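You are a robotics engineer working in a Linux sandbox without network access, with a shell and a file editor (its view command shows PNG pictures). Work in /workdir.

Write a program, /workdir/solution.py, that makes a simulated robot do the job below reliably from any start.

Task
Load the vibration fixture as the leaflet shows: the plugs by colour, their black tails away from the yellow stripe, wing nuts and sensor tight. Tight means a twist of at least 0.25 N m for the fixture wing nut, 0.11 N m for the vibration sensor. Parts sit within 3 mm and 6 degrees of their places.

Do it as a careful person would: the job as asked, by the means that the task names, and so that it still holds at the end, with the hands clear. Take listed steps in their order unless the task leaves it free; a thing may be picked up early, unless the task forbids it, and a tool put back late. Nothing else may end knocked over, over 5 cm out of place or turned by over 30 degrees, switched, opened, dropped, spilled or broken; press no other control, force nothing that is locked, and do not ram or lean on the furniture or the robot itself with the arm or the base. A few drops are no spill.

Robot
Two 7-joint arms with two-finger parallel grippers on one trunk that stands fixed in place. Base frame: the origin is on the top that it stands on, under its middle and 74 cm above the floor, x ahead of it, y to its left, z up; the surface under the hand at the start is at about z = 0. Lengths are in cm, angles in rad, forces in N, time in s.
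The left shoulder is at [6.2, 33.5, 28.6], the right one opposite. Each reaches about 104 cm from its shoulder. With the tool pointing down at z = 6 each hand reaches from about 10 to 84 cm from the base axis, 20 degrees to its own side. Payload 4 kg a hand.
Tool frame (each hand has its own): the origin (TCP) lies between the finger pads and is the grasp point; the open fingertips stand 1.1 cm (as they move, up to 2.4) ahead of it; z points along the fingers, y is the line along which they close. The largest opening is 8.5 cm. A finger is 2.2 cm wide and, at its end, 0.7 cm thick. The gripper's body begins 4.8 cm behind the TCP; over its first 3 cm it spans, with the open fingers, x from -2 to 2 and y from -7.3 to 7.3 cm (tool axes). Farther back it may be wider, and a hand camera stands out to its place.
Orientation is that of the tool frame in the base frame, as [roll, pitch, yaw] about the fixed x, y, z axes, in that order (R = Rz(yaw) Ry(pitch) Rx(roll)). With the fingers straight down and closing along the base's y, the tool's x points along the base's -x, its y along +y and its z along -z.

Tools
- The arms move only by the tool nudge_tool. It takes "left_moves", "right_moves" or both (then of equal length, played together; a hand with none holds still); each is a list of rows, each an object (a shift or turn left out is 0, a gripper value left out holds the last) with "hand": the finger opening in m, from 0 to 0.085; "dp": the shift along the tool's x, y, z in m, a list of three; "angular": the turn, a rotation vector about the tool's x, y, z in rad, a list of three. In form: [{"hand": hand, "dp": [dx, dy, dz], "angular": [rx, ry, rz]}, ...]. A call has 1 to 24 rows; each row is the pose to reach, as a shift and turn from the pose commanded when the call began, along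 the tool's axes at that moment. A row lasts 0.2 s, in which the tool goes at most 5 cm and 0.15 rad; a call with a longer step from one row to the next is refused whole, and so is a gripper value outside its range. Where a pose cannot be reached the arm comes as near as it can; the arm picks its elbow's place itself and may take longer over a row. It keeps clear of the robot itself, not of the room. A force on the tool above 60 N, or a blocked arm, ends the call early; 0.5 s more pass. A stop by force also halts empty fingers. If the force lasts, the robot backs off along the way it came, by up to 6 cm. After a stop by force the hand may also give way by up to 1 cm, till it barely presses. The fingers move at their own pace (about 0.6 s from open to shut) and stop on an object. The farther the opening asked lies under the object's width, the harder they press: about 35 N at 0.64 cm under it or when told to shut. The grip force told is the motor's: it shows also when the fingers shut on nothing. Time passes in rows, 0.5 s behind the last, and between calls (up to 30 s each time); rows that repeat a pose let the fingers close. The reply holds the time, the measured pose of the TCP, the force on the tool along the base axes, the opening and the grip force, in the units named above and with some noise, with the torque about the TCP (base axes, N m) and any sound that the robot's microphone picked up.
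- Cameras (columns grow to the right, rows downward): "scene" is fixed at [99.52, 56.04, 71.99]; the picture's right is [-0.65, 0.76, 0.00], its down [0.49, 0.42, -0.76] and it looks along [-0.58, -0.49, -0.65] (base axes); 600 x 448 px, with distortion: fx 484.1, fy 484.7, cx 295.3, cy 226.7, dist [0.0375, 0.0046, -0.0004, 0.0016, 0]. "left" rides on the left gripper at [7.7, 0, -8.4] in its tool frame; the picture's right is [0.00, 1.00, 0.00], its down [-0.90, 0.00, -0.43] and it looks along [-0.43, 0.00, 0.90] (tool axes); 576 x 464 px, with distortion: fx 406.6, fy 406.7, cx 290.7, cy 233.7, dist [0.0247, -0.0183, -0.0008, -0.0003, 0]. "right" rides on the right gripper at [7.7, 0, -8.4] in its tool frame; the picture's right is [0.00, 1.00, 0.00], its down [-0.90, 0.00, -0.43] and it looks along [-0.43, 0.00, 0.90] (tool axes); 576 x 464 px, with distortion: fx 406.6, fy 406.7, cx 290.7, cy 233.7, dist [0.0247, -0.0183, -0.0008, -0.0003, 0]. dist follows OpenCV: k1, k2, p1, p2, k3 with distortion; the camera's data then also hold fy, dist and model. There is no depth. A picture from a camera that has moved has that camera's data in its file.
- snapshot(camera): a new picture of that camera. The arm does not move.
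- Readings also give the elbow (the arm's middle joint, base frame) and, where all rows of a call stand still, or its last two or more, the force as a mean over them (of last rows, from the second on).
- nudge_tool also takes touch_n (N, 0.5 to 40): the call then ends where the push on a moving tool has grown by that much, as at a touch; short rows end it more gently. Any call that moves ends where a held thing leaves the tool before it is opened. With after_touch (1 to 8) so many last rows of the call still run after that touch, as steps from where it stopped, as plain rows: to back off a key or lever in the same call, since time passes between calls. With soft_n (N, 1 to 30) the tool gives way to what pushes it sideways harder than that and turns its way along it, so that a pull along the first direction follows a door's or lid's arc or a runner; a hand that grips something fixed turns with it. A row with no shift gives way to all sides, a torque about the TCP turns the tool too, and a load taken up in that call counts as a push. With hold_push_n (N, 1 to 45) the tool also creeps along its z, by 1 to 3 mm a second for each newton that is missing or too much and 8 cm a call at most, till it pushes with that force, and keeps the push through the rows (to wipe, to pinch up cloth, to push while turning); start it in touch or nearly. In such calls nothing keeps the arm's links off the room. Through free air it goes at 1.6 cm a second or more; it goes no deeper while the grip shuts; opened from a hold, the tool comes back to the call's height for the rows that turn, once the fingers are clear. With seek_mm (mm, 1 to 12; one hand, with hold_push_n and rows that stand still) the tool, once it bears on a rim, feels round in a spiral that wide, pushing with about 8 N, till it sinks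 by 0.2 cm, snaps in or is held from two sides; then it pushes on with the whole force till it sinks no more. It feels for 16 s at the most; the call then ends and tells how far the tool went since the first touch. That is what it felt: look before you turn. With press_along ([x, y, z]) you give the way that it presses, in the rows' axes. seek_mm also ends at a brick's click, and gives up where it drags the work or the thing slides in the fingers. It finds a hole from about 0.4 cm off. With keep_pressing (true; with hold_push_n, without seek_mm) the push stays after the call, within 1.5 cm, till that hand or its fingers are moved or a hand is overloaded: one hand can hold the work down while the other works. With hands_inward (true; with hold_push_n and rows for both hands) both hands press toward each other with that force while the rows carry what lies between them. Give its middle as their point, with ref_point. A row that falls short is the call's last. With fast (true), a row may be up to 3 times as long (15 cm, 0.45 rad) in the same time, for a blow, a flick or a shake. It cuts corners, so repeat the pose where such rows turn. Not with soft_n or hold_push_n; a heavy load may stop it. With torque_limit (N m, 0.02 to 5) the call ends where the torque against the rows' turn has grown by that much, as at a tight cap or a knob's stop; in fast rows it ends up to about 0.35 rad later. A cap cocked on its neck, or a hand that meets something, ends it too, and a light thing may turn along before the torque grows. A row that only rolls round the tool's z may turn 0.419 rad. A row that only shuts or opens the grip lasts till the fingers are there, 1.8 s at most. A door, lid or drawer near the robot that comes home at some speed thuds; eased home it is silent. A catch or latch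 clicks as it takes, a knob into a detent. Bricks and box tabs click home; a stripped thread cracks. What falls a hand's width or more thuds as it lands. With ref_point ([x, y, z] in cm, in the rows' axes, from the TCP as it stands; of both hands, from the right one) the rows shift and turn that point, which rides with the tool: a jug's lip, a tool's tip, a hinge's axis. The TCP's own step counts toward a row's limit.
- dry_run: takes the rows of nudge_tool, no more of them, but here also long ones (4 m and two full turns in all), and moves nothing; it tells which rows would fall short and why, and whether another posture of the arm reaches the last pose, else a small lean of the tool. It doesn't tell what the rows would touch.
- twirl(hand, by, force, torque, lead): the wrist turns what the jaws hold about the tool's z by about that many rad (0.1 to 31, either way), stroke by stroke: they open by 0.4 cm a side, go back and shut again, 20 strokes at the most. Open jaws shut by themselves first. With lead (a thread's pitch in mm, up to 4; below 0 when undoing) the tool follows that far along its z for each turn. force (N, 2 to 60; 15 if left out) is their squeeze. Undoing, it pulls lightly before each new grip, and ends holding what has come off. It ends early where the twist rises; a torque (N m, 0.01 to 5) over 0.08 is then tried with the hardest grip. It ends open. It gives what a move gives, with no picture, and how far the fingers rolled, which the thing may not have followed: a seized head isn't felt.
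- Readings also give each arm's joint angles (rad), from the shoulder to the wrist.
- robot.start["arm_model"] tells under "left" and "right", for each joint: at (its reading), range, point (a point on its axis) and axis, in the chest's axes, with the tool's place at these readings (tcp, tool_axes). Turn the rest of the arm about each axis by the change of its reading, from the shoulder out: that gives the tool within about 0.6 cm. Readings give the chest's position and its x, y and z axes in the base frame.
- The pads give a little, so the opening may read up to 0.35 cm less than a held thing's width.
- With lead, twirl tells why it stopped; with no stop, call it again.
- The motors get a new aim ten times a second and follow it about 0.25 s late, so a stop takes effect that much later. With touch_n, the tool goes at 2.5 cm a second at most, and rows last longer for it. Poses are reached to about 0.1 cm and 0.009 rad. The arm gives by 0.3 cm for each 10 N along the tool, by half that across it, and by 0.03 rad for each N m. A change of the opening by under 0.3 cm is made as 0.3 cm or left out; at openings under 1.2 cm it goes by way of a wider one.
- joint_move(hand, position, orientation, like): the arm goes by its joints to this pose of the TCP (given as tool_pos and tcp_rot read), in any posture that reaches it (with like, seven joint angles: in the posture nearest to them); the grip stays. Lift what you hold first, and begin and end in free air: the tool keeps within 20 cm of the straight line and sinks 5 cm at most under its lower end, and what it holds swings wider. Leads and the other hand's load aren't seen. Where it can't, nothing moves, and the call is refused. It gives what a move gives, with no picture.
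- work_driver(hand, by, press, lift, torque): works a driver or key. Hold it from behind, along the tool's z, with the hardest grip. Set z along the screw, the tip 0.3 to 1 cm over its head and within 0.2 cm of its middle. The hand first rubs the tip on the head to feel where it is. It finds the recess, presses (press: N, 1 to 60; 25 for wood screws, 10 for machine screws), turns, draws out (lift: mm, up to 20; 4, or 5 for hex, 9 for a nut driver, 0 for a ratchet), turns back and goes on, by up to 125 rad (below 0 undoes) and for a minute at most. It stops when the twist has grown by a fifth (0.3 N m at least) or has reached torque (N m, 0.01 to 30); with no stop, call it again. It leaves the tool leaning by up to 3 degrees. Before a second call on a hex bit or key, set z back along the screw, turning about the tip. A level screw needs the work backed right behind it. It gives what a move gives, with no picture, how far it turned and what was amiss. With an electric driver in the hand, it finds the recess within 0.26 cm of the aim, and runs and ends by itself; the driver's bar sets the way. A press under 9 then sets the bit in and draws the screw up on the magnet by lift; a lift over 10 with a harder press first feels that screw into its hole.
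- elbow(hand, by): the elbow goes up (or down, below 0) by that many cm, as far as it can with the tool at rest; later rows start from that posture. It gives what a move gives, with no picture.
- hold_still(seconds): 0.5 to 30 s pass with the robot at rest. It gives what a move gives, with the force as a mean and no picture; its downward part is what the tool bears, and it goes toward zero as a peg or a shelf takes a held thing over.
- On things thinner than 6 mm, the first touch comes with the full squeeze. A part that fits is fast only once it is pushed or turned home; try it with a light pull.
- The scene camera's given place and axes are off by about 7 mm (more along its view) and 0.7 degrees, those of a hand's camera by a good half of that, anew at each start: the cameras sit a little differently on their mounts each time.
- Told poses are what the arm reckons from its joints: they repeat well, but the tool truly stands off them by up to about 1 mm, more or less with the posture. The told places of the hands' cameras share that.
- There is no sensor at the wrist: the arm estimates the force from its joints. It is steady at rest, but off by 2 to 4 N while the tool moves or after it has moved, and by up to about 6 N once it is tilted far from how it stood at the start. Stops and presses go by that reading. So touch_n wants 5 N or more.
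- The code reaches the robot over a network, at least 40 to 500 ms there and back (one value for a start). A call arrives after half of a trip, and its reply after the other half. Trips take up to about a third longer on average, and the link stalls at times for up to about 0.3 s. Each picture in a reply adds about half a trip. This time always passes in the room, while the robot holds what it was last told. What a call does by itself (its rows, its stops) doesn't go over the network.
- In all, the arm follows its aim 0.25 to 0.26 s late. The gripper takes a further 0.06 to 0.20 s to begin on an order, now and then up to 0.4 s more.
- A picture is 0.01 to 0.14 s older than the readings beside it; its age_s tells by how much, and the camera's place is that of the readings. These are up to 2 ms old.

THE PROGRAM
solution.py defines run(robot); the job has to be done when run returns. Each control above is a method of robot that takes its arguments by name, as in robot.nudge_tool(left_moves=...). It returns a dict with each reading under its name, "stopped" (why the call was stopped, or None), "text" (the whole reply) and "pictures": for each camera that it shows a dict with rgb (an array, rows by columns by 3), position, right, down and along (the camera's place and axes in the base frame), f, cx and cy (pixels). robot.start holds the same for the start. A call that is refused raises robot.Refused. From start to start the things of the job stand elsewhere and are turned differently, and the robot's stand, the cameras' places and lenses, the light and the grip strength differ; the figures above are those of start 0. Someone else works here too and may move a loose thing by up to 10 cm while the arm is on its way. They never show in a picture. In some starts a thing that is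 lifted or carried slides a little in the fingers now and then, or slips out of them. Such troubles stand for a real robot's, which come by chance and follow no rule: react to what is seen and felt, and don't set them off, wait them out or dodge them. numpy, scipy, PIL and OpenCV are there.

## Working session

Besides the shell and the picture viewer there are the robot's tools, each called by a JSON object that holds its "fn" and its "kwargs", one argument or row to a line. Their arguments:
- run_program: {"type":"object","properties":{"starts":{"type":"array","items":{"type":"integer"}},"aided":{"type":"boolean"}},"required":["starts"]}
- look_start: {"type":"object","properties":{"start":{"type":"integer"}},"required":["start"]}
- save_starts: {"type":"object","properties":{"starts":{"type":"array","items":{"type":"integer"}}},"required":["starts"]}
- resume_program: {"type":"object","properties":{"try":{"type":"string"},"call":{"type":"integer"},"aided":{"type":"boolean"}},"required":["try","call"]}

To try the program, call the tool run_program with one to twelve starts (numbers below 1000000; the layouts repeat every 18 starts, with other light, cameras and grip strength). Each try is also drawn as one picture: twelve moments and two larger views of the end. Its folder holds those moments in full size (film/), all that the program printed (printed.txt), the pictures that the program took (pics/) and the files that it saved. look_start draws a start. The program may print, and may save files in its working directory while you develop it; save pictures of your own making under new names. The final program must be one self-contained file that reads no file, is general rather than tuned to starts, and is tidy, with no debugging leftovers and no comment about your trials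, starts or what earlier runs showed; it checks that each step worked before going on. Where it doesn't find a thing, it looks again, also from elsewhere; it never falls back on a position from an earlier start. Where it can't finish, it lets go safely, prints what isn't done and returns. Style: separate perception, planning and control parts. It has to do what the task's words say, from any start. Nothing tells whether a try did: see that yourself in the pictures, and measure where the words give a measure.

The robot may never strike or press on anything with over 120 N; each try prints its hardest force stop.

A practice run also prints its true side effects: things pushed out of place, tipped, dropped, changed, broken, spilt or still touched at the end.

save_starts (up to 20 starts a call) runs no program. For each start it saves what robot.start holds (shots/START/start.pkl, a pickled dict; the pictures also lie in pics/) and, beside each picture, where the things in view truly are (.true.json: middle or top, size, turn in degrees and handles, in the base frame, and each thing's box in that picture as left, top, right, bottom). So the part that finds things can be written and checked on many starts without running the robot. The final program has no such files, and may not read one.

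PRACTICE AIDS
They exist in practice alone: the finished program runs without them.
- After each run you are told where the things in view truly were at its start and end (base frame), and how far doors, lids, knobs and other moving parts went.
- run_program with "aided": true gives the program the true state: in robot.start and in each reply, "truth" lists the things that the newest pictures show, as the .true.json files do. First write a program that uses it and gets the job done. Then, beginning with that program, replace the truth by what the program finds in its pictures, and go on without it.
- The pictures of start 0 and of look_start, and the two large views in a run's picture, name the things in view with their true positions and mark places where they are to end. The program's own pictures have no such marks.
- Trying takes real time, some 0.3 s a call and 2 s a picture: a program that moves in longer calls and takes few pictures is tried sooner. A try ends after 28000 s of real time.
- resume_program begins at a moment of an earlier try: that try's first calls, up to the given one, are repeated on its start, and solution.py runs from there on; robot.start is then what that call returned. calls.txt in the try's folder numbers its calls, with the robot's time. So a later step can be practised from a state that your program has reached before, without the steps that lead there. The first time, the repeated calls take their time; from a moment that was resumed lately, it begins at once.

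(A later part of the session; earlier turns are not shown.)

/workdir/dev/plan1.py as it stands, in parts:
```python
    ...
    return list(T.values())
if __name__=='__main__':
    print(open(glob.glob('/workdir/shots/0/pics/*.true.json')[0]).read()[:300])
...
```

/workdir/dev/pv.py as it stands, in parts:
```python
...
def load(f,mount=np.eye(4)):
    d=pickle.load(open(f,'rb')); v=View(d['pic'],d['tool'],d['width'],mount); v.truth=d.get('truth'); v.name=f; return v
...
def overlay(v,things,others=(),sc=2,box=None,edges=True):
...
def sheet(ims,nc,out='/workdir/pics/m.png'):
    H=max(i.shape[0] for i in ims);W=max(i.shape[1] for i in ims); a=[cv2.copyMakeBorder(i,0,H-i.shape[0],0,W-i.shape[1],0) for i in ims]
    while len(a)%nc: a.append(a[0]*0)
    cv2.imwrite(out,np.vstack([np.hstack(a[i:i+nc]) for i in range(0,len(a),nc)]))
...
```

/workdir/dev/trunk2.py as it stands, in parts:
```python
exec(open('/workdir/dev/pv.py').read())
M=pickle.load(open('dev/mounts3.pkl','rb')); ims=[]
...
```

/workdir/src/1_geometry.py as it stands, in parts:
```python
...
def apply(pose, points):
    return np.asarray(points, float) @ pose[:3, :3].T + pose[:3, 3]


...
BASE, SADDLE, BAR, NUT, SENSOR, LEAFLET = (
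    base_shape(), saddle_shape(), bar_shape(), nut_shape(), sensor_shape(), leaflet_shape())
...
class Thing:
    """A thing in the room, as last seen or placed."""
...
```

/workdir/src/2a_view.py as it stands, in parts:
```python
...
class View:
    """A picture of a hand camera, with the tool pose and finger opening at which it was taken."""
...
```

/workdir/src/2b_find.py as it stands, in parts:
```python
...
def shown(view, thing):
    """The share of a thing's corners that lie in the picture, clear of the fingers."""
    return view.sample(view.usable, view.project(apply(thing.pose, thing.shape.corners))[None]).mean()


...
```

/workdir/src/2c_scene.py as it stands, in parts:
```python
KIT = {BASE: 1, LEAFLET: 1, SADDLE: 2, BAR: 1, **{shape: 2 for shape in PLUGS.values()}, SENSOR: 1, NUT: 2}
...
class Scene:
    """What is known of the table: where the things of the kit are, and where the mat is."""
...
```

{"fn": "run_program", "kwargs": {
  "starts": [0,8,14],
  "aided": true
}}

```text
start 0: the program ran to its end; ended at 185 s after 107 calls; force stops 0; side effects: none; picture: runs/023_start0/film.png
truly, at the start (base frame, cm): fixture base middle [44.9, 12.6, 5.7], turned 3.0 degrees; plug saddle middle [68.0, 8.5, 1.8], turned -174.0 degrees; blue field plug middle [24.3, 7.6, 1.4], turned -169.0 degrees; orange field plug middle [17.7, 7.7, 1.4], turned 173.0 degrees; grey field plug middle [5.1, 10.7, 1.4], turned -65.0 degrees; plug saddle middle [65.0, 28.5, 1.8], turned 10.0 degrees; grey field plug middle [20.1, -6.2, 1.4], turned 179.0 degrees; blue field plug middle [9.8, -2.2, 1.4], turned 7.0 degrees; orange field plug middle [27.6, -6.8, 1.4], turned -169.0 degrees; clamp bar middle [66.5, -9.2, 1.0], turned -9.0 degrees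; fixture wing nut middle [41.5, 2.2, 0.9], turned 146.0 degrees; fixture wing nut middle [48.3, -6.2, 0.9], turned -21.0 degrees; vibration sensor middle [33.2, -4.1, 0.9], turned -84.0 degrees; leaflet middle [50.8, -26.5, 13.3], turned 180.0 degrees; patch chart middle [37.0, -50.1, 13.3], turned 0.0 degrees
truly, at the end (base frame, cm): fixture base middle [44.9, 12.6, 5.7], turned 3.0 degrees; plug saddle middle [68.0, 8.5, 1.8], turned -174.0 degrees; blue field plug middle [24.3, 7.6, 1.4], turned -169.0 degrees; orange field plug middle [17.7, 7.7, 1.4], turned 173.0 degrees; grey field plug middle [5.1, 10.7, 1.4], turned -65.0 degrees; plug saddle middle [45.6, 17.8, 3.7], turned 3.0 degrees; grey field plug middle [20.1, -6.2, 1.4], turned 179.0 degrees; blue field plug middle [9.8, -2.2, 1.4], turned 7.0 degrees; orange field plug middle [27.6, -6.8, 1.4], turned -169.0 degrees; clamp bar middle [66.5, -9.2, 1.0], turned -9.0 degrees; fixture wing nut middle [41.5, 2.2, 0.9], turned 146.0 degrees; fixture wing nut middle [48.3, -6.2, 0.9], turned -21.0 degrees; vibration sensor middle [33.2, -4.1, 0.9], turned -84.0 degrees; patch chart middle [37.0, -50.1, 13.3], turned 0.0 degrees
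Stopped: the lower saddle did not go onto its seat. Not done: lower saddle, lower blue plug, lower orange plug, lower grey plug, upper saddle, upper grey plug, upper blue plug, upper orange plug, clamp bar, left wing nut, right wing nut, vibration sensor.

start 8: the program ran to its end; ended at 189 s after 110 calls; force stops 0; side effects: none; picture: runs/023_start8/film.png
truly, at the start (base frame, cm): fixture base middle [48.0, 16.2, 5.7], turned -101.0 degrees; plug saddle middle [74.5, 23.9, 1.8], turned 163.0 degrees; blue field plug middle [30.3, 17.0, 1.4], turned -117.0 degrees; orange field plug middle [28.0, 9.7, 1.4], turned -94.0 degrees; grey field plug middle [13.5, 2.1, 1.4], turned -13.0 degrees; plug saddle middle [70.9, 4.6, 1.8], turned 172.0 degrees; grey field plug middle [25.6, 1.3, 1.4], turned 178.0 degrees; blue field plug middle [21.0, -10.4, 1.4], turned 155.0 degrees; orange field plug middle [36.2, -1.5, 1.4], turned -177.0 degrees; clamp bar middle [72.9, -7.9, 1.0], turned 14.0 degrees; fixture wing nut middle [51.0, -9.0, 0.9], turned -121.0 degrees; fixture wing nut middle [51.7, -1.9, 0.9], turned -139.0 degrees; vibration sensor middle [41.6, -11.3, 0.9], turned -51.0 degrees; leaflet middle [48.0, -26.9, 13.3], turned -180.0 degrees
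truly, at the end (base frame, cm): fixture base middle [48.0, 16.2, 5.7], turned -101.0 degrees; plug saddle middle [74.5, 23.9, 1.8], turned 163.0 degrees; blue field plug middle [30.3, 17.0, 1.4], turned -117.0 degrees; orange field plug middle [28.0, 9.7, 1.4], turned -94.0 degrees; grey field plug middle [13.5, 2.1, 1.4], turned -13.0 degrees; plug saddle middle [48.0, 17.0, 13.3], turned -102.0 degrees; grey field plug middle [25.6, 1.3, 1.4], turned 178.0 degrees; blue field plug middle [21.0, -10.4, 1.4], turned 155.0 degrees; orange field plug middle [36.2, -1.5, 1.4], turned -177.0 degrees; clamp bar middle [72.9, -7.9, 1.0], turned 14.0 degrees; fixture wing nut middle [51.0, -9.0, 0.9], turned -121.0 degrees; fixture wing nut middle [51.7, -1.9, 0.9], turned -139.0 degrees; vibration sensor middle [41.6, -11.3, 0.9], turned -51.0 degrees; patch chart middle [42.0, -50.1, 13.3], turned 0.0 degrees
Stopped: the lower saddle did not go onto its seat. Not done: lower saddle, lower blue plug, lower orange plug, lower grey plug, upper saddle, upper grey plug, upper blue plug, upper orange plug, clamp bar, left wing nut, right wing nut, vibration sensor.

start 14: the program ran to its end; ended at 206 s after 88 calls; force stops 0; side effects: none; picture: runs/023_start14/film.png
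truly, at the start (base frame, cm): fixture base middle [19.6, -3.4, 5.7], turned 174.0 degrees; plug saddle middle [23.8, 15.5, 1.8], turned 94.0 degrees; blue field plug middle [12.0, -22.4, 1.4], turned 57.0 degrees; orange field plug middle [26.4, -30.3, 1.4], turned -71.0 degrees; grey field plug middle [19.8, -41.0, 1.4], turned -171.0 degrees; plug saddle middle [33.1, 21.9, 1.8], turned -89.0 degrees; grey field plug middle [42.2, -27.1, 1.4], turned -110.0 degrees; blue field plug middle [32.0, -39.9, 1.4], turned -108.0 degrees; orange field plug middle [28.5, -16.4, 1.4], turned 33.0 degrees; clamp bar middle [48.3, 22.3, 1.0], turned 39.0 degrees; fixture wing nut middle [39.1, -3.4, 0.9], turned 88.0 degrees; fixture wing nut middle [44.5, -3.3, 1.0], turned -115.0 degrees; vibration sensor middle [40.3, -14.2, 0.9], turned -107.0 degrees; leaflet middle [59.6, -14.7, 13.3], turned -90.0 degrees
truly, at the end (base frame, cm): fixture base middle [19.6, -3.4, 5.7], turned 174.0 degrees; plug saddle middle [23.8, 15.5, 1.8], turned 94.0 degrees; blue field plug middle [12.0, -22.4, 1.4], turned 57.0 degrees; orange field plug middle [26.4, -30.3, 1.4], turned -71.0 degrees; grey field plug middle [19.8, -41.0, 1.4], turned -171.0 degrees; plug saddle middle [10.3, -5.5, 3.2], turned 15.0 degrees; grey field plug middle [42.2, -27.1, 1.4], turned -110.0 degrees; blue field plug middle [32.0, -39.9, 1.4], turned -108.0 degrees; orange field plug middle [28.5, -16.4, 1.4], turned 33.0 degrees; vibration sensor middle [40.3, -14.2, 0.9], turned -107.0 degrees
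Stopped: the saddle is not seen in the fingers. Not done: lower saddle, lower blue plug, lower orange plug, lower grey plug, upper saddle, upper grey plug, upper blue plug, upper orange plug, clamp bar, left wing nut, right wing nut, vibration sensor.
```

```bash
cd /workdir; grep -v "^ *\. " runs/023_start0/log.txt | cut -c1-230; grep -A22 "slide_on" runs/023_start0/log.txt | cut -c1-200;  for k in 8 14; do grep -v "^ *\. " runs/023_start$k/log.txt | tail -14| cut -c1-230; done
```

```text
survey 0
  take_stock [v0,v1,v2,v3,v4,v5,v6,v7,v8] -> None  cpu56.1
=> survey ..
calibrate right
calibrate left
sharpen [v0,v1,v2,v3,v4,v5,v6,v7,v8] -> None  cpu0.5
next_transfer [lower saddle] -> [lower saddle,<T left <saddle level [64.95, 28.61, 1.78] yaw 9.6 s0.98> grip [2.3, 0.0, 0.0, 0.0, 4.57] to [44.9, 12.6, 1.4] seat st0.0 c2.0>]  cpu0.4
inspect left <saddle level [64.95, 28.61, 1.78] yaw 9.6 s0.98>
  recognise [v21] <saddle level [64.0, 28.32, 1.78] yaw 9.6 s0.74> 3.00 -> True  d[-0.98, -0.13, -0.0] r[-0.0, -0.0, -0.0] TRUE [65.0, 28.5, 1.8] yaw 10.0 tilt 0 z [0.0, 3.6] cpu0.1
=> inspect True
next_transfer [lower saddle] -> [lower saddle,<T left <saddle level [64.0, 28.32, 1.78] yaw 9.6 s0.74> grip [2.3, 0.0, 0.0, 0.0, 4.57] to [44.9, 12.6, 1.4] seat st0.0 c1.1>]  cpu0.2
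pick <T left <saddle level [64.0, 28.32, 1.78] yaw 9.6 s0.74> grip [2.3, 0.0, 0.0, 0.0, 4.57] to [44.9, 12.6, 1.4] seat st0.0 c1.1>
=> pick True
mount lower saddle <T left <saddle level [64.0, 28.32, 4.78] yaw 9.6 s0.74> grip [2.3, 0.0, 0.0, 0.0, 4.57] to [44.9, 12.6, 1.4] seat st0.0 c1.1>
  sight <T left <saddle level [64.0, 28.32, 4.78] yaw 9.6 s0.74> grip [2.3, 0.0, 0.0, 0.0, 4.57] to [44.9, 12.6, 1.4] seat st0.0 c1.1> ..
    track_held v22 <saddle level [44.91, 12.52, 14.78] yaw 2.4 s0.74> -> True  d[0.02, -0.04, 0.01] r[-0.0, -0.0, -0.2] TRUE [45.9, 12.6, 14.8] yaw 3.0 tilt 0 z [13.0, 16.7] cpu0.3
    track_fixture v22 -> True  d[-0.01, 0.04, -0.0] r[0.0, -0.0, -0.1] TRUE [44.9, 12.6, 5.7] yaw 3.0 tilt 0 z [0.0, 11.5] cpu0.0
  => sight v22
  slide_on left [44.88, 12.61, 1.4]
  => slide_on False
  !! Trouble the lower saddle did not go onto its seat
END sim 184.9 real 227 cpu 59 undone ['lower saddle', 'lower blue plug', 'lower orange plug', 'lower grey plug', 'upper saddle', 'upper grey plug', 'upper blue plug', 'upper orange plug', 'clamp bar', 'left wing nut', 'right wing 
  slide_on left [44.88, 12.61, 1.4]
    . 157.2 nudge l 3  [47.08, 12.79, 14.34] w 4.6 F [0.5, -0.1, -0.1] Mz 0.18 q [-0.0, 0.0, -0.5] 
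    . 158.2 nudge l 1  [47.17, 12.69, 14.82] w 4.6 F [-0.9, -0.9, -0.4] Mz 0.23 q [-0.0, 0.0, -0.5] 
    . 159.2 nudge l 2  [47.15, 12.73, 14.34] w 4.6 F [-0.4, 0.0, -0.7] Mz 0.16 q [-0.0, 0.0, -0.5] 
    . 160.5 nudge l 23 {'touch_n': 6.0} [47.19, 12.72, 13.78] w 4.6 F [-0.8, -0.6, 1.0] Mz 0.08 q [-0.0, 0.0, -0.5] row 3 (left hand): the force on the tool changed by as much as was ask
    . 161.5 nudge l 2  [47.28, 12.78, 14.26] w 4.6 F [-0.6, -1.8, 0.2] Mz -0.07 q [-0.0, 0.0, -0.5] 
    . 162.8 nudge l 23 {'touch_n': 6.0} [47.33, 12.76, 13.77] w 4.6 F [-0.4, -0.6, 2.4] Mz 0.0 q [-0.0, 0.0, -0.5] row 3 (left hand): the force on the tool changed by as much as was ask
    . 163.8 nudge l 2  [47.05, 12.76, 14.29] w 4.6 F [0.2, -0.2, 0.2] Mz 0.02 q [-0.0, 0.0, -0.5] 
    . 165.1 nudge l 23 {'touch_n': 6.0} [47.08, 12.73, 13.77] w 4.6 F [0.1, -0.4, 0.2] Mz 0.12 q [-0.0, 0.0, -0.5] row 3 (left hand): the force on the tool changed by as much as was ask
    . 166.1 nudge l 2  [47.15, 12.82, 14.35] w 4.6 F [0.1, 0.1, -0.9] Mz -0.03 q [-0.0, 0.0, -0.5] 
    . 166.8 nudge l 1  [47.13, 12.84, 14.82] w 4.6 F [0.1, -0.4, -0.6] Mz -0.01 q [-0.0, 0.0, -0.5] 
    . 167.9 nudge l 2  [47.09, 12.87, 14.34] w 4.6 F [-0.2, -1.0, -0.2] Mz 0.09 q [-0.0, 0.0, -0.5] 
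    . 168.7 nudge l 1  [47.15, 12.84, 14.82] w 4.6 F [0.8, -1.1, 0.3] Mz -0.02 q [-0.0, 0.0, -0.5] 
    . 169.7 nudge l 2  [47.1, 12.93, 14.32] w 4.6 F [0.8, -0.4, -0.3] Mz 0.0 q [-0.0, 0.0, -0.5] 
    . 170.5 nudge l 1  [47.13, 12.84, 14.81] w 4.6 F [0.1, 0.2, -0.3] Mz -0.01 q [-0.0, 0.0, -0.5] 
    . 171.6 nudge l 2  [47.15, 12.83, 14.29] w 4.6 F [0.3, -1.2, 0.6] Mz 0.03 q [-0.0, 0.0, -0.5] 
    . 172.8 nudge l 23 {'touch_n': 6.0} [47.17, 12.84, 13.77] w 4.6 F [-0.1, -0.6, 0.6] Mz 0.04 q [-0.0, 0.0, -0.5] row 3 (left hand): the force on the tool changed by as much as was ask
    . 173.8 nudge l 2  [47.2, 12.61, 14.26] w 4.6 F [0.5, 0.0, -0.3] Mz 0.02 q [-0.0, 0.0, -0.5] 
    . 174.6 nudge l 1  [47.16, 12.64, 14.79] w 4.6 F [0.0, 0.5, -0.3] Mz 0.06 q [-0.0, 0.0, -0.5] 
    . 175.7 nudge l 2  [47.13, 12.63, 14.31] w 4.6 F [0.5, -1.0, -0.9] Mz 0.05 q [-0.0, 0.0, -0.5] 
    . 176.9 nudge l 23 {'touch_n': 6.0} [47.16, 12.64, 13.75] w 4.6 F [0.7, -0.5, 1.1] Mz 0.08 q [-0.0, 0.0, -0.5] row 3 (left hand): the force on the tool changed by as much as was ask
    . 177.9 nudge l 2  [47.16, 12.79, 14.31] w 4.6 F [-0.8, -0.6, 0.3] Mz -0.05 q [-0.0, 0.0, -0.5] 
    . 179.2 nudge l 23 {'touch_n': 6.0} [47.18, 12.76, 13.75] w 4.6 F [-0.4, 0.4, 0.8] Mz 0.06 q [-0.0, 0.0, -0.5] row 3 (left hand): the force on the tool changed by as much as was ask
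--
  => slide_on False
  !! Trouble the lower saddle did not go onto its seat
. 184.9 nudge l 14 h8.5  [29.91, 55.05, 41.98] w 8.53 F [-1.3, 0.4, 1.3] Mz 0.08 q [0.5, -0.0, 0.0] 
END sim 184.9 real 227 cpu 59 undone ['lower saddle', 'lower blue plug', 'lower orange plug', 'lower grey plug', 'upper saddle', 'upper grey plug', 'upper blue plug', 'upper orange plug', 'clamp bar',
  recognise [v21] <saddle level [69.95, 4.87, 1.78] yaw 172.6 s0.70> 3.00 -> True  d[1.05, 0.13, 0.0] r[0.0, 0.0, 0.1] TRUE [70.9, 4.6, 1.8] yaw 172.0 tilt 0 z [0.0, 3.6] cpu0.1
=> inspect True
next_transfer [lower saddle] -> [lower saddle,<T left <saddle level [69.95, 4.87, 1.78] yaw 172.6 s0.70> grip [-2.3, 3.14, 0.17, 0.0, 4.57] to [48.1, 16.3, 1.4] seat st0.0 c0.8>]  cpu0.2
pick <T left <saddle level [69.95, 4.87, 1.78] yaw 172.6 s0.70> grip [-2.3, 3.14, 0.17, 0.0, 4.57] to [48.1, 16.3, 1.4] seat st0.0 c0.8>
=> pick True
mount lower saddle <T left <saddle level [69.95, 4.87, 4.78] yaw 172.6 s0.70> grip [-2.3, 3.14, 0.17, 0.0, 4.57] to [48.1, 16.3, 1.4] seat st0.0 c0.8>
  sight <T left <saddle level [69.95, 4.87, 4.78] yaw 172.6 s0.70> grip [-2.3, 3.14, 0.17, 0.0, 4.57] to [48.1, 16.3, 1.4] seat st0.0 c0.8> ..
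    track_held v22 <saddle level [48.13, 16.92, 14.87] yaw -100.6 s0.70> -> True  d[-0.61, -0.02, 0.09] r[-0.0, 0.2, 0.0] TRUE [48.2, 17.4, 14.8] yaw -101.0 tilt 0 z [13.0, 16.7] cpu0.2
    track_fixture v22 -> True  d[0.01, 0.04, 0.0] r[0.0, 0.0, -0.2] TRUE [48.0, 16.2, 5.7] yaw -101.0 tilt 0 z [0.0, 11.5] cpu0.0
  => sight v22
  slide_on left [48.1, 16.31, 1.4]
  => slide_on False
  !! Trouble the lower saddle did not go onto its seat
END sim 189.4 real 230 cpu 60 undone ['lower saddle', 'lower blue plug', 'lower orange plug', 'lower grey plug', 'upper saddle', 'upper grey plug', 'upper blue plug', 'upper orange plug', 'clamp bar', 'left wing nut', 'right wing 
sharpen [v0,v1,v2,v3,v4,v5,v6,v7,v8] -> None  cpu0.5
next_transfer [lower saddle] -> [lower saddle,<T right <saddle level [33.07, 21.83, 1.78] yaw 91.3 s0.98> grip [2.3, 0.0, 0.17, 0.0, 4.57] to [19.5, -3.4, 1.4] seat st0.0 c1.9>]  cpu0.6
inspect right <saddle level [33.07, 21.83, 1.78] yaw 91.3 s0.98>
  recognise [v21] <saddle level [30.83, 23.18, 1.78] yaw 90.9 s0.52> 3.00 -> True  d[1.4, 2.22, -0.0] r[-0.0, -0.0, -0.3] TRUE [30.8, 31.5, 1.8] yaw -89.0 tilt 0 z [0.0, 3.6] cpu0.1
=> inspect True
next_transfer [lower saddle] -> [lower saddle,<T right <saddle level [30.83, 23.18, 1.78] yaw 90.9 s0.52> grip [0.0, 0.0, 0.17, 0.0, 4.57] to [19.5, -3.4, 1.4] seat st0.0 c2.1>]  cpu0.2
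pick <T right <saddle level [30.83, 23.18, 1.78] yaw 90.9 s0.52> grip [0.0, 0.0, 0.17, 0.0, 4.57] to [19.5, -3.4, 1.4] seat st0.0 c2.1>
=> pick True
mount lower saddle <T right <saddle level [30.83, 23.18, 4.78] yaw 90.9 s0.52> grip [0.0, 0.0, 0.17, 0.0, 4.57] to [19.5, -3.4, 1.4] seat st0.0 c2.1>
  sight <T right <saddle level [30.83, 23.18, 4.78] yaw 90.9 s0.52> grip [0.0, 0.0, 0.17, 0.0, 4.57] to [19.5, -3.4, 1.4] seat st0.0 c2.1> ..
    track_held v22 <saddle level [19.42, -3.41, 14.78] yaw 174.0 s0.52> -> False  d[0.04, 0.01, 0.01] r[-0.0, 0.0, 0.1] TRUE [11.2, -2.5, 14.7] yaw -6.0 tilt 0 z [12.9, 16.6] cpu0.2
    !! Trouble the saddle is not seen in the fingers
  !! Trouble the saddle is not seen in the fingers
END sim 206.1 real 220 cpu 60 undone ['lower saddle', 'lower blue plug', 'lower orange plug', 'lower grey plug', 'upper saddle', 'upper grey plug', 'upper blue plug', 'upper orange plug', 'clamp bar', 'left wing nut', 'right wing 
```

```bash
cd /workdir; cat > dev/rv.py <<'E'
exec(open('/workdir/dev/pv.py').read())
import json
SH={s.name:s for s in KIT}
def rload(run,n,after=False):
    d=glob.glob(f'/workdir/runs/{run}')[0]; m=pickle.load(open(d+'/meta.pkl','rb'))[n]
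    f=[f for f in sorted(glob.glob(d+'/pics/*.png'),key=lambda f:int(os.path.basename(f).split('_')[0])) if not os.path.basename(f).startswith('000_')][n]
    pic=json.load(open(f[:-4]+'.json')); pic['rgb']=cv2.imread(f)[...,::-1]
    v=View(pic,m['tool'],m['width'],m['mount']); v.truth=m['truth']; v.meta=m; v.n=n
    sc=Scene(); sc.things=[Thing(SH[a],p.copy(),r,mounted=mo) for a,p,r,mo in (m.get('after',m['state']) if after else m['state'])]
    return v,sc
def show(items,nc=2,scl=1.4,box=None):
    ims=[]
    for it in items:
        run,n=it.split(':'); v,sc=rload(run,int(n),True)
        T=[t for t in sc.things if t.shape is not LEAFLET and shown(v,t)>0.05]
        im=overlay(v,T,sc.things,sc=scl,box=box and (apply(v.tool,(0,0,box[0])),box[1])); cv2.putText(im,it,(3,14),0,.5,(0,255,255),1); ims.append(im)
    sheet(ims,nc)
if __name__=='__main__' and sys.argv[0].endswith('rv.py'):
    a=sys.argv[1:]; box=None
    if a[2].startswith('b'): box=tuple(map(int,a.pop(2)[1:].split(',')))
    show(a[2:],int(a[0]),float(a[1]),box)
E
python dev/rv.py 2 1.3 023_start0:21 023_start0:22 023_start8:21 023_start8:22
```

```text
(no output)
```

View /workdir/pics/m.png

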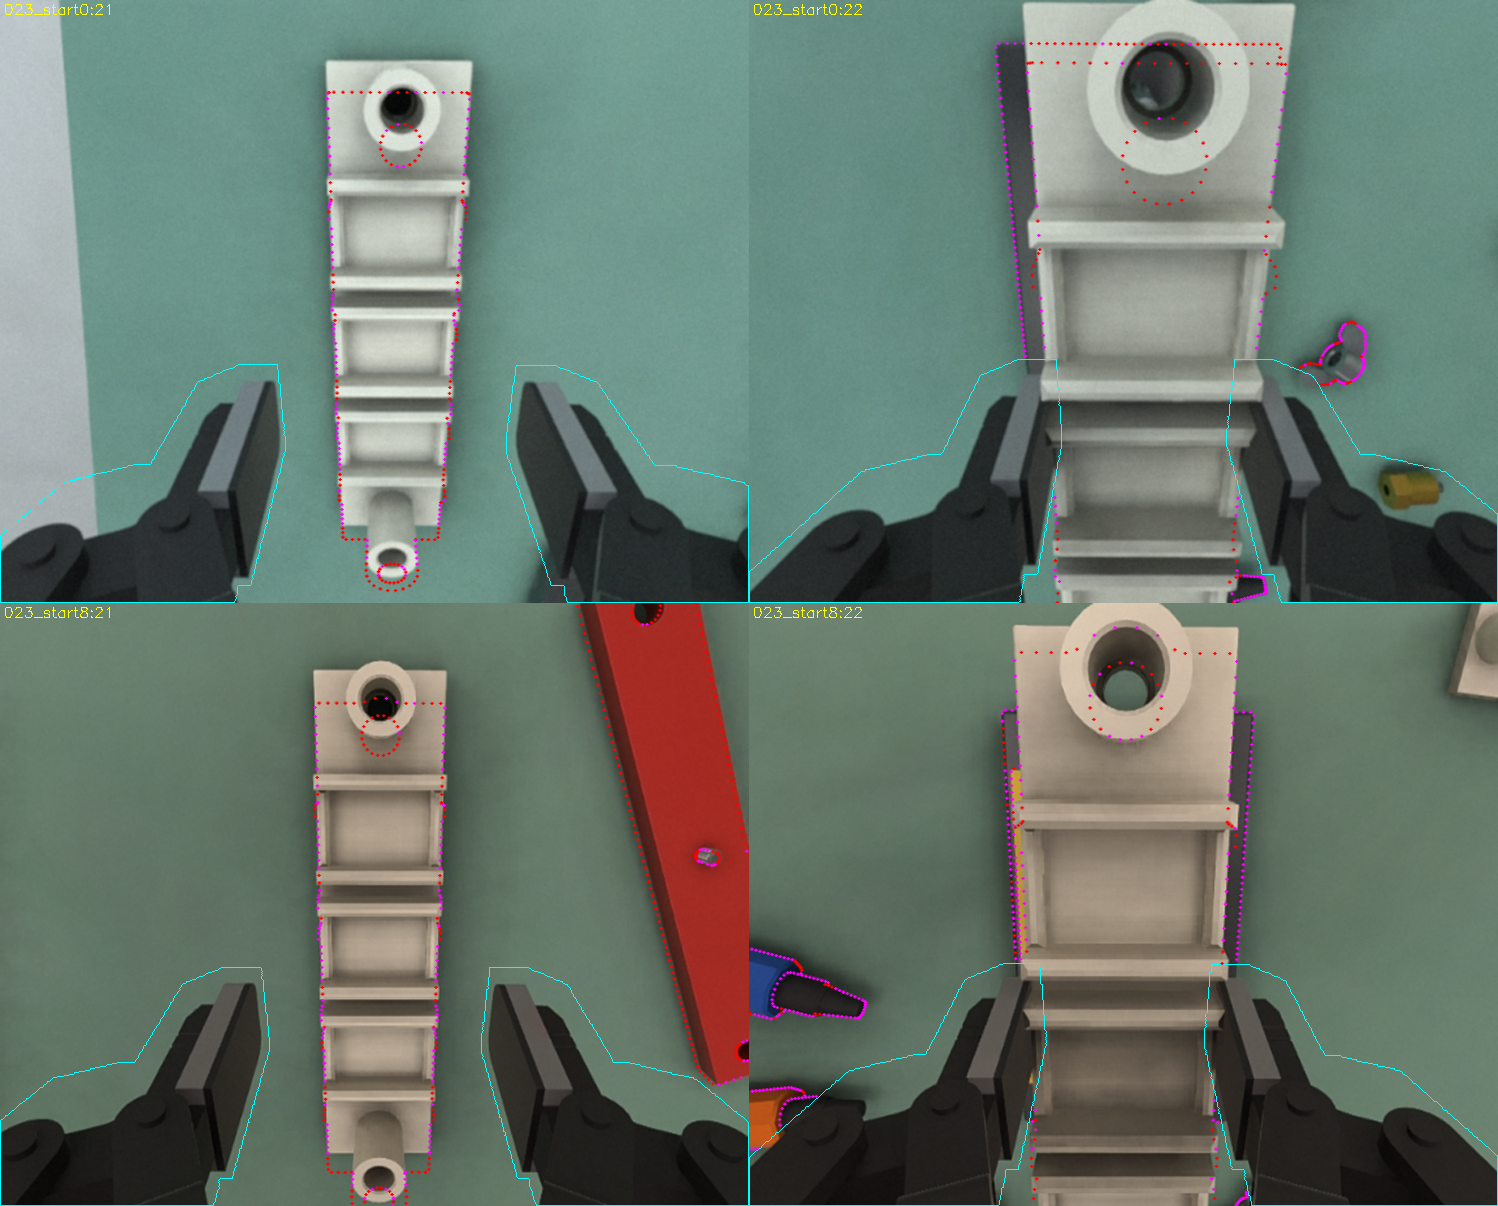

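```bash
cd /workdir; wc -l src/*.py; cat src/1_geometry.py
```

```text
  371 src/1_geometry.py
  201 src/2a_view.py
  188 src/2b_find.py
  123 src/2c_scene.py
  139 src/3a_reach.py
  276 src/3b_plan.py
  108 src/4a_arm.py
  248 src/4b_work.py
  121 src/5_job.py
 1775 total
"""Loads the vibration fixture: saddles, plugs, clamp bar, wing nuts and sensor.

Lengths are in cm, angles in rad, and a pose is a 4 x 4 matrix. The file has five parts:
geometry and part models, perception, planning, control, and the job itself.
"""
import itertools
from dataclasses import dataclass, field
from functools import cached_property, lru_cache

import cv2
import numpy as np
from scipy.spatial.transform import Rotation

# ======================================================================================
# Geometry and part models
# ======================================================================================

PI = np.pi
UP = np.array([0.0, 0.0, 1.0])


def frame(position=(0, 0, 0), rotation=None):
    pose = np.eye(4)
    pose[:3, 3] = position
    if rotation is not None:
        pose[:3, :3] = rotation
    return pose


def shift(x=0.0, y=0.0, z=0.0):
    return frame((x, y, z))


def turn(vector):
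    """Pose that turns by a rotation vector."""
    return frame(rotation=cv2.Rodrigues(np.asarray(vector, float))[0])


def about_x(angle):
    return turn((angle, 0, 0))


def about_y(angle):
    return turn((0, angle, 0))


def about_z(angle):
    return turn((0, 0, angle))


def inverse(pose):
    back = pose[:3, :3].T
    return frame(-back @ pose[:3, 3], back)


def apply(pose, points):
    return np.asarray(points, float) @ pose[:3, :3].T + pose[:3, 3]


def place_of(pose):
    return pose[:3, 3]


def yaw_of(pose):
    return np.arctan2(pose[1, 0], pose[0, 0])


def rotation_vector(pose):
    return Rotation.from_matrix(pose[:3, :3]).as_rotvec()


def apart(a, b):
    """Distance and angle between two poses."""
    step = inverse(a) @ b
    return np.linalg.norm(place_of(step)), np.linalg.norm(rotation_vector(step))


def nudged(pose, change):
    """The pose shifted by change[:3] and turned about its origin by change[3:], in outer axes."""
    return frame(place_of(pose) + change[:3], turn(change[3:])[:3, :3] @ pose[:3, :3])


def raised(pose, height):
    return shift(z=height) @ pose


def wrap(angle):
    return (angle + PI) % (2 * PI) - PI


def unit(vector):
    return vector / np.linalg.norm(vector, axis=-1, keepdims=True)


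DOWN = about_y(PI)


class Solid:
    """Convex body between two rings of corners.

    A mark is a flat patch on another body. Edges under the height sharp_from don't show well in pictures.
    """

    def __init__(self, low, high, paint, mark=False, sharp_from=-np.inf):
        self.low, self.high = np.array(low, float), np.array(high, float)
        self.paint, self.mark, self.sharp_from = paint, mark, sharp_from
        self.corners = np.vstack([self.low, self.high])
        low, high = self.low, self.high
        next_low, next_high = np.roll(low, -1, axis=0), np.roll(high, -1, axis=0)
        cap = np.cross(low[1] - low[0], low[2] - low[0])
        normals = unit(np.vstack([cap, cap, np.cross(next_low - low, high - low)]))
        on_face = np.vstack([low[0], high[0], low])
        outward = np.sign(((on_face - self.corners.mean(0)) * normals).sum(1))
        self.normals = normals * outward[:, None]
        self.offsets = (self.normals * on_face).sum(1)
        sides = 2 + np.arange(len(low))
        self.edges = list(zip(
            np.vstack([low, high, low]), np.vstack([next_low, next_high, high]),
            np.r_[0 * sides, 0 * sides + 1, np.roll(sides, 1)], np.r_[sides, sides, sides]))

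    def moved(self, pose):
        return Solid(apply(pose, self.low), apply(pose, self.high), self.paint, self.mark)


def block(xs, ys, zs, paint, **options):
    ring = [(xs[0], ys[0]), (xs[1], ys[0]), (xs[1], ys[1]), (xs[0], ys[1])]
    return Solid(*[[(x, y, z) for x, y in ring] for z in zs], paint, **options)


def column(diameters, zs, paint, x=0.0, sides=20, phase=0.0, **options):
    """Upright cylinder, cone or prism; the diameters are taken across the corners."""
    angles = phase + 2 * PI * np.arange(sides) / sides
    rings = [np.c_[x + d / 2 * np.cos(angles), d / 2 * np.sin(angles), np.full(sides, z)]
             for d, z in zip(np.broadcast_to(diameters, 2), zs)]
    return Solid(*rings, paint, **options)


class Boxes:
    """A set of oriented boxes."""

    def __init__(self, centres, axes, halves):
        self.centres, self.axes, self.halves = centres, axes, halves

    @staticmethod
    def of(*spans):
        """Boxes given by their x, y and z ranges."""
        spans = np.array(spans, float).reshape(-1, 3, 2)
        return Boxes(spans.mean(2), np.tile(np.eye(3), (len(spans), 1, 1)),
                     abs(spans[..., 1] - spans[..., 0]) / 2)

    @staticmethod
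    def join(sets):
        return Boxes(*[np.concatenate([getattr(boxes, name) for boxes in sets])
                       for name in ('centres', 'axes', 'halves')])

    def at(self, pose):
        return Boxes(apply(pose, self.centres), pose[:3, :3] @ self.axes, self.halves)

    def grown(self, margin):
        return Boxes(self.centres, self.axes, self.halves + margin)

    def lowest(self):
        """Height of the lowest corner of each box."""
        return self.centres[:, 2] - (abs(self.axes[:, 2]) * self.halves).sum(1)

    def touches(self, other, margin=0.0):
        """Whether any box comes within the margin of any of the other's (separating axes)."""
        between = other.centres[None] - self.centres[:, None]
        reach = (abs(self.axes) @ self.halves[..., None])[:, None, :, 0] + \
                (abs(other.axes) @ other.halves[..., None])[None, :, :, 0]
        i, j = np.nonzero((abs(between) < reach + margin).all(2))
        if not len(i):
            return False
        own, its = self.axes[i].transpose(0, 2, 1), other.axes[j].transpose(0, 2, 1)
        lines = np.concatenate([own, its, np.cross(own[:, :, None], its[:, None]).reshape(-1, 9, 3)], 1)
        lines /= np.maximum(np.linalg.norm(lines, axis=2, keepdims=True), 1e-6)
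        gaps = (abs(lines @ between[i, j][..., None]) - abs(lines @ self.axes[i]) @ self.halves[i][..., None]
                - abs(lines @ other.axes[j]) @ other.halves[j][..., None])
        return bool((gaps.max(1) < max(margin, 1e-3)).any())


class Shape:
    """What a kind of thing looks like (solids), what room it takes (boxes) and how it can rest."""

    def __init__(self, name, solids, boxes=None, rests=None, period=2 * PI, spacing=0.3):
        self.name, self.solids, self.boxes = name, solids, boxes
        self.rests = {key: self.grounded(pose) for key, pose in (rests or {'level': np.eye(4)}).items()}
        self.period, self.spacing = period, spacing

    @cached_property
    def corners(self):
        return np.vstack([solid.corners for solid in self.solids])

    @cached_property
    def middle(self):
        return (self.corners.min(0) + self.corners.max(0)) / 2

    @cached_property
    def radius(self):
        return np.linalg.norm(self.corners - self.middle, axis=1).max()

    def grounded(self, pose):
        """The pose shifted so that the shape's middle is over the origin and it rests on z = 0."""
        x, y, _ = apply(pose, self.middle)
        return shift(-x, -y, -apply(pose, self.corners)[:, 2].min()) @ pose

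    @cached_property
    def edge_points(self):
        """Points along all edges: place, direction, both faces' normals, and the solid's number."""
        rows = []
        for number, solid in enumerate(self.solids):
            for start, end, one, two in solid.edges:
                length = np.linalg.norm(end - start)
                count = max(1, round(length / self.spacing)) if length > 0.05 and start[2] > solid.sharp_from else 0
                rows += [(start + (end - start) * (k + 0.5) / count, (end - start) / length,
                          solid.normals[one], solid.normals[two], number) for k in range(count)]
        return [np.array(items) for items in zip(*rows)]

    @cached_property
    def planes(self):
        """Face planes of the bodies (not the marks), and the index at which each body begins."""
        bodies = [solid for solid in self.solids if not solid.mark]
        return (np.vstack([solid.normals for solid in bodies]), np.hstack([solid.offsets for solid in bodies]),
                np.cumsum([0] + [len(solid.offsets) for solid in bodies[:-1]]))


PLATE = 1.4
STUD_X, STUD_TOP = 8.8, 11.5
SADDLE_WIDTH, SADDLE_FLOOR, SLEEVE, POCKET_PITCH = 4.57, 0.8, 3.6, 4.6
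BAR_WIDTH, BAR_THICKNESS, BAR_STUD_TOP = 3.15, 1.22, 1.9
PLUG_WIDTH, PLUG_TAIL = 2.78, 1.79
NUT_SPAN, NUT_BODY = 3.9, 1.69
SENSOR_FLATS, SENSOR_BODY = 1.9, 1.745


def base_shape():
    """Origin in the middle of the underside, x along the row of studs, the yellow stripe toward -y."""
    solids = [block((-10.46, 10.46), (-5.47, 5.47), (0, PLATE - 0.07), 'plate', sharp_from=0.7),
              block((-8.025, 8.025), (-5.205, -4.37), (PLATE, PLATE + 0.02), 'yellow', mark=True)]
    for x in (-STUD_X, STUD_X):
        solids += [column(0.7, (PLATE, 10.1), 'metal', x, sharp_from=np.inf),
                   column(0.8, (10.1, STUD_TOP - 0.12), 'metal', x),
                   column((0.8, 0.68), (STUD_TOP - 0.12, STUD_TOP), 'metal', x)]
    boxes = Boxes.of([(-10.5, 10.5), (-5.5, 5.5), (0, PLATE)],
                     *[[(x - 0.4, x + 0.4), (-0.4, 0.4), (PLATE, STUD_TOP)] for x in (-STUD_X, STUD_X)])
    return Shape('base', solids, boxes)


def saddle_shape():
    half = SADDLE_WIDTH / 2
    solids = [block((-9.98, 9.98), (-half, half), (0, SADDLE_FLOOR), 'white')]
    for x, side in itertools.product((-POCKET_PITCH, 0, POCKET_PITCH), (-1, 1)):
        solids.append(block((x + side * 1.45, x + side * 1.93), (-half, half), (SADDLE_FLOOR, 1.83), 'white'))
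        solids.append(block((x - 1.45, x + 1.45), (side * 1.9, side * half), (SADDLE_FLOOR, 1.13), 'white'))
    for x in (-STUD_X, STUD_X):
        solids.append(column(2.2, (SADDLE_FLOOR, SLEEVE - 0.05), 'white', x))
        solids.append(column(1.18, (SLEEVE - 0.05, SLEEVE - 0.04), 'hole', x, mark=True))
    boxes = Boxes.of([(-10, 10), (-half, half), (0, 1.8)],
                     *[[(x - 1.1, x + 1.1), (-1.1, 1.1), (1.8, SLEEVE)] for x in (-STUD_X, STUD_X)])
    return Shape('saddle', solids, boxes, period=PI)


def bar_shape():
    half = BAR_WIDTH / 2
    solids = [block((-9.97, 9.97), (-half, half), (0, BAR_THICKNESS), 'red'),
              column(0.47, (BAR_THICKNESS, BAR_STUD_TOP), 'metal')]
    solids += [column(0.95, (BAR_THICKNESS, BAR_THICKNESS + 0.01), 'hole', x, mark=True) for x in (-STUD_X, STUD_X)]
    boxes = Boxes.of([(-10, 10), (-half, half), (0, BAR_THICKNESS)], [(-0.25, 0.25), (-0.25, 0.25), (0, BAR_STUD_TOP)])
    return Shape('clamp bar', solids, boxes, period=PI)


def plug_shape(colour):
    """Origin in the middle of the coloured body, x toward the tail."""
    solids = [column(PLUG_WIDTH / np.cos(PI / 8), (-1.78, 1.78), colour, sides=8, phase=PI / 8),
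              column(1.75, (-3.04, -1.78), 'metal'), column(PLUG_TAIL, (1.78, 3.54), 'dark'),
              column((1.49, 0.89), (3.54, 5.6), 'dark')]
    boxes = Boxes.of([(-1.8, 1.8), (-1.4, 1.4), (-1.4, 1.4)], [(-3.1, 5.6), (-0.88, 0.88), (-0.88, 0.88)])
    return Shape(colour + ' plug', [solid.moved(about_y(PI / 2)) for solid in solids], boxes, spacing=0.2)


def tipped(angle):
    """Turns an upright part so that its top tips toward x and its own x lies along y."""
    return about_y(angle) @ about_z(PI / 2)


def nut_shape():
    """Origin in the middle of the foot, z along the thread, wings along x."""
    profile = [(0.8, 0.22), (1.23, 0.3), (1.95, 1.1), (1.95, 1.81), (1.57, 2.02), (1.04, 1.79), (0.76, 1.23)]
    wings = [Solid(*[[(side * r, y, z) for r, z in profile] for y in (-0.18, 0.18)], 'metal') for side in (-1, 1)]
    boxes = Boxes.of([(-0.85, 0.85), (-0.85, 0.85), (0, 1.2)], [(-1.95, 1.95), (-0.2, 0.2), (0.3, 2.0)])
    rests = {'level': tipped(PI / 2), 'rolled left': about_x(0.34) @ tipped(PI / 2),
             'rolled right': about_x(-0.34) @ tipped(PI / 2), 'nose down': tipped(2.25),
             'upright': np.eye(4), 'inverted': tipped(PI)}
    return Shape('wing nut', [column(NUT_BODY, (0, 1.2), 'metal')] + wings, boxes, rests, spacing=0.15)


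def sensor_shape():
    """Origin in the middle of the foot, z along the thread, two flats facing y."""
    solids = [column(SENSOR_FLATS / np.cos(PI / 6), (0, 0.9), 'brass', sides=6),
              column(SENSOR_BODY, (0.9, 2.57), 'brass'), column(0.35, (2.57, 3.13), 'metal', sides=12)]
    boxes = Boxes.of([(-1.1, 1.1), (-0.95, 0.95), (0, 2.6)], [(-0.2, 0.2), (-0.2, 0.2), (2.6, 3.15)])
    return Shape('sensor', solids, boxes, {'level': tipped(1.615), 'upright': np.eye(4)}, spacing=0.15)


def leaflet_shape():
    """Origin in the middle of the front foot edge; the board leans back toward y."""
    lean = about_x(-0.52)
    board = block((-21, 21), (0, 0.3), (0, 30.5), 'white').moved(lean)
    boxes = Boxes.join([Boxes.of([(-21, 21), (0, 10), (0, 30.5)]).at(lean), Boxes.of([(-21, 21), (10, 20), (0, 17)])])
    return Shape('leaflet', [board], boxes, spacing=1.0)


BASE, SADDLE, BAR, NUT, SENSOR, LEAFLET = (
    base_shape(), saddle_shape(), bar_shape(), nut_shape(), sensor_shape(), leaflet_shape())
PLUGS = {colour: plug_shape(colour) for colour in ('blue', 'orange', 'grey')}


def fingertip(opening):
    """How far the fingertips stand ahead of the TCP at an opening."""
    return np.sqrt(32.6 - (opening / 2 - 0.49) ** 2) - 3.27


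def finger_boxes(opening):
    tip, half = fingertip(opening), opening / 2
    return Boxes.of(*[[(-1.1, 1.1), (side * half, side * (half + thickness)), (tip - 3.7, tip - back)]
                      for side in (-1, 1) for thickness, back in ((0.7, 0.0), (1.3, 0.6))])


def hand_boxes(opening):
    """Linkage, body, camera and wrist in the tool frame."""
    tip, links, knuckles = fingertip(opening), opening / 2 + 3.2, max(6.3, opening / 2 + 3.1)
    return Boxes.of([(-1.4, 1.4), (-links, links), (tip - 5.5, tip - 3.5)],
                    [(-2, 2), (-knuckles, knuckles), (-9.8, tip - 5.5)],
                    [(-5.4, 3.7), (-3.7, 3.7), (-13, -8.2)], [(3.7, 10), (-2.3, 2.3), (-13, -8.1)],
                    [(-4.6, 8.1), (-4.6, 4.6), (-17.3, -13)], [(-4.6, 4.6), (-4.6, 4.6), (-36, -17.3)])


def post(x, y, radius, height):
    slab = Boxes.of([(-radius, radius), (-0.42 * radius, 0.42 * radius), (0, height)])
    return Boxes.join([slab.at(shift(x, y) @ about_z(k * PI / 4)) for k in range(4)])


CAMERA_ON_TOOL = frame((7.7, 0, -8.4), np.array([[0, -0.9026, -0.4305], [1, 0, 0], [0, -0.4305, 0.9026]]))
TRUNK = Boxes.join([post(0, 0, 4.8, 6.5), post(6.2, 33.5, 4.8, 34), post(6.2, -33.5, 4.8, 34),
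                    Boxes.of([(-13, 7.3), (-2.6, 2.6), (6.5, 10.1)], [(-13, 2), (-2, 2), (10, 60)])])


@dataclass(eq=False)
class Thing:
    """A thing in the room, as last seen or placed."""
    shape: Shape
    pose: np.ndarray
    rest: str = 'level'
    score: float = 0.0
    mounted: bool = False
    failed_grips: list = field(default_factory=list)

    @property
    def middle(self):
        return apply(self.pose, self.shape.middle)

    @property
    def floor(self):
        """The frame on the surface right under the thing's middle."""
        return self.pose @ inverse(self.shape.rests[self.rest])

    @property
    def boxes(self):
        return self.shape.boxes.at(self.pose)
```

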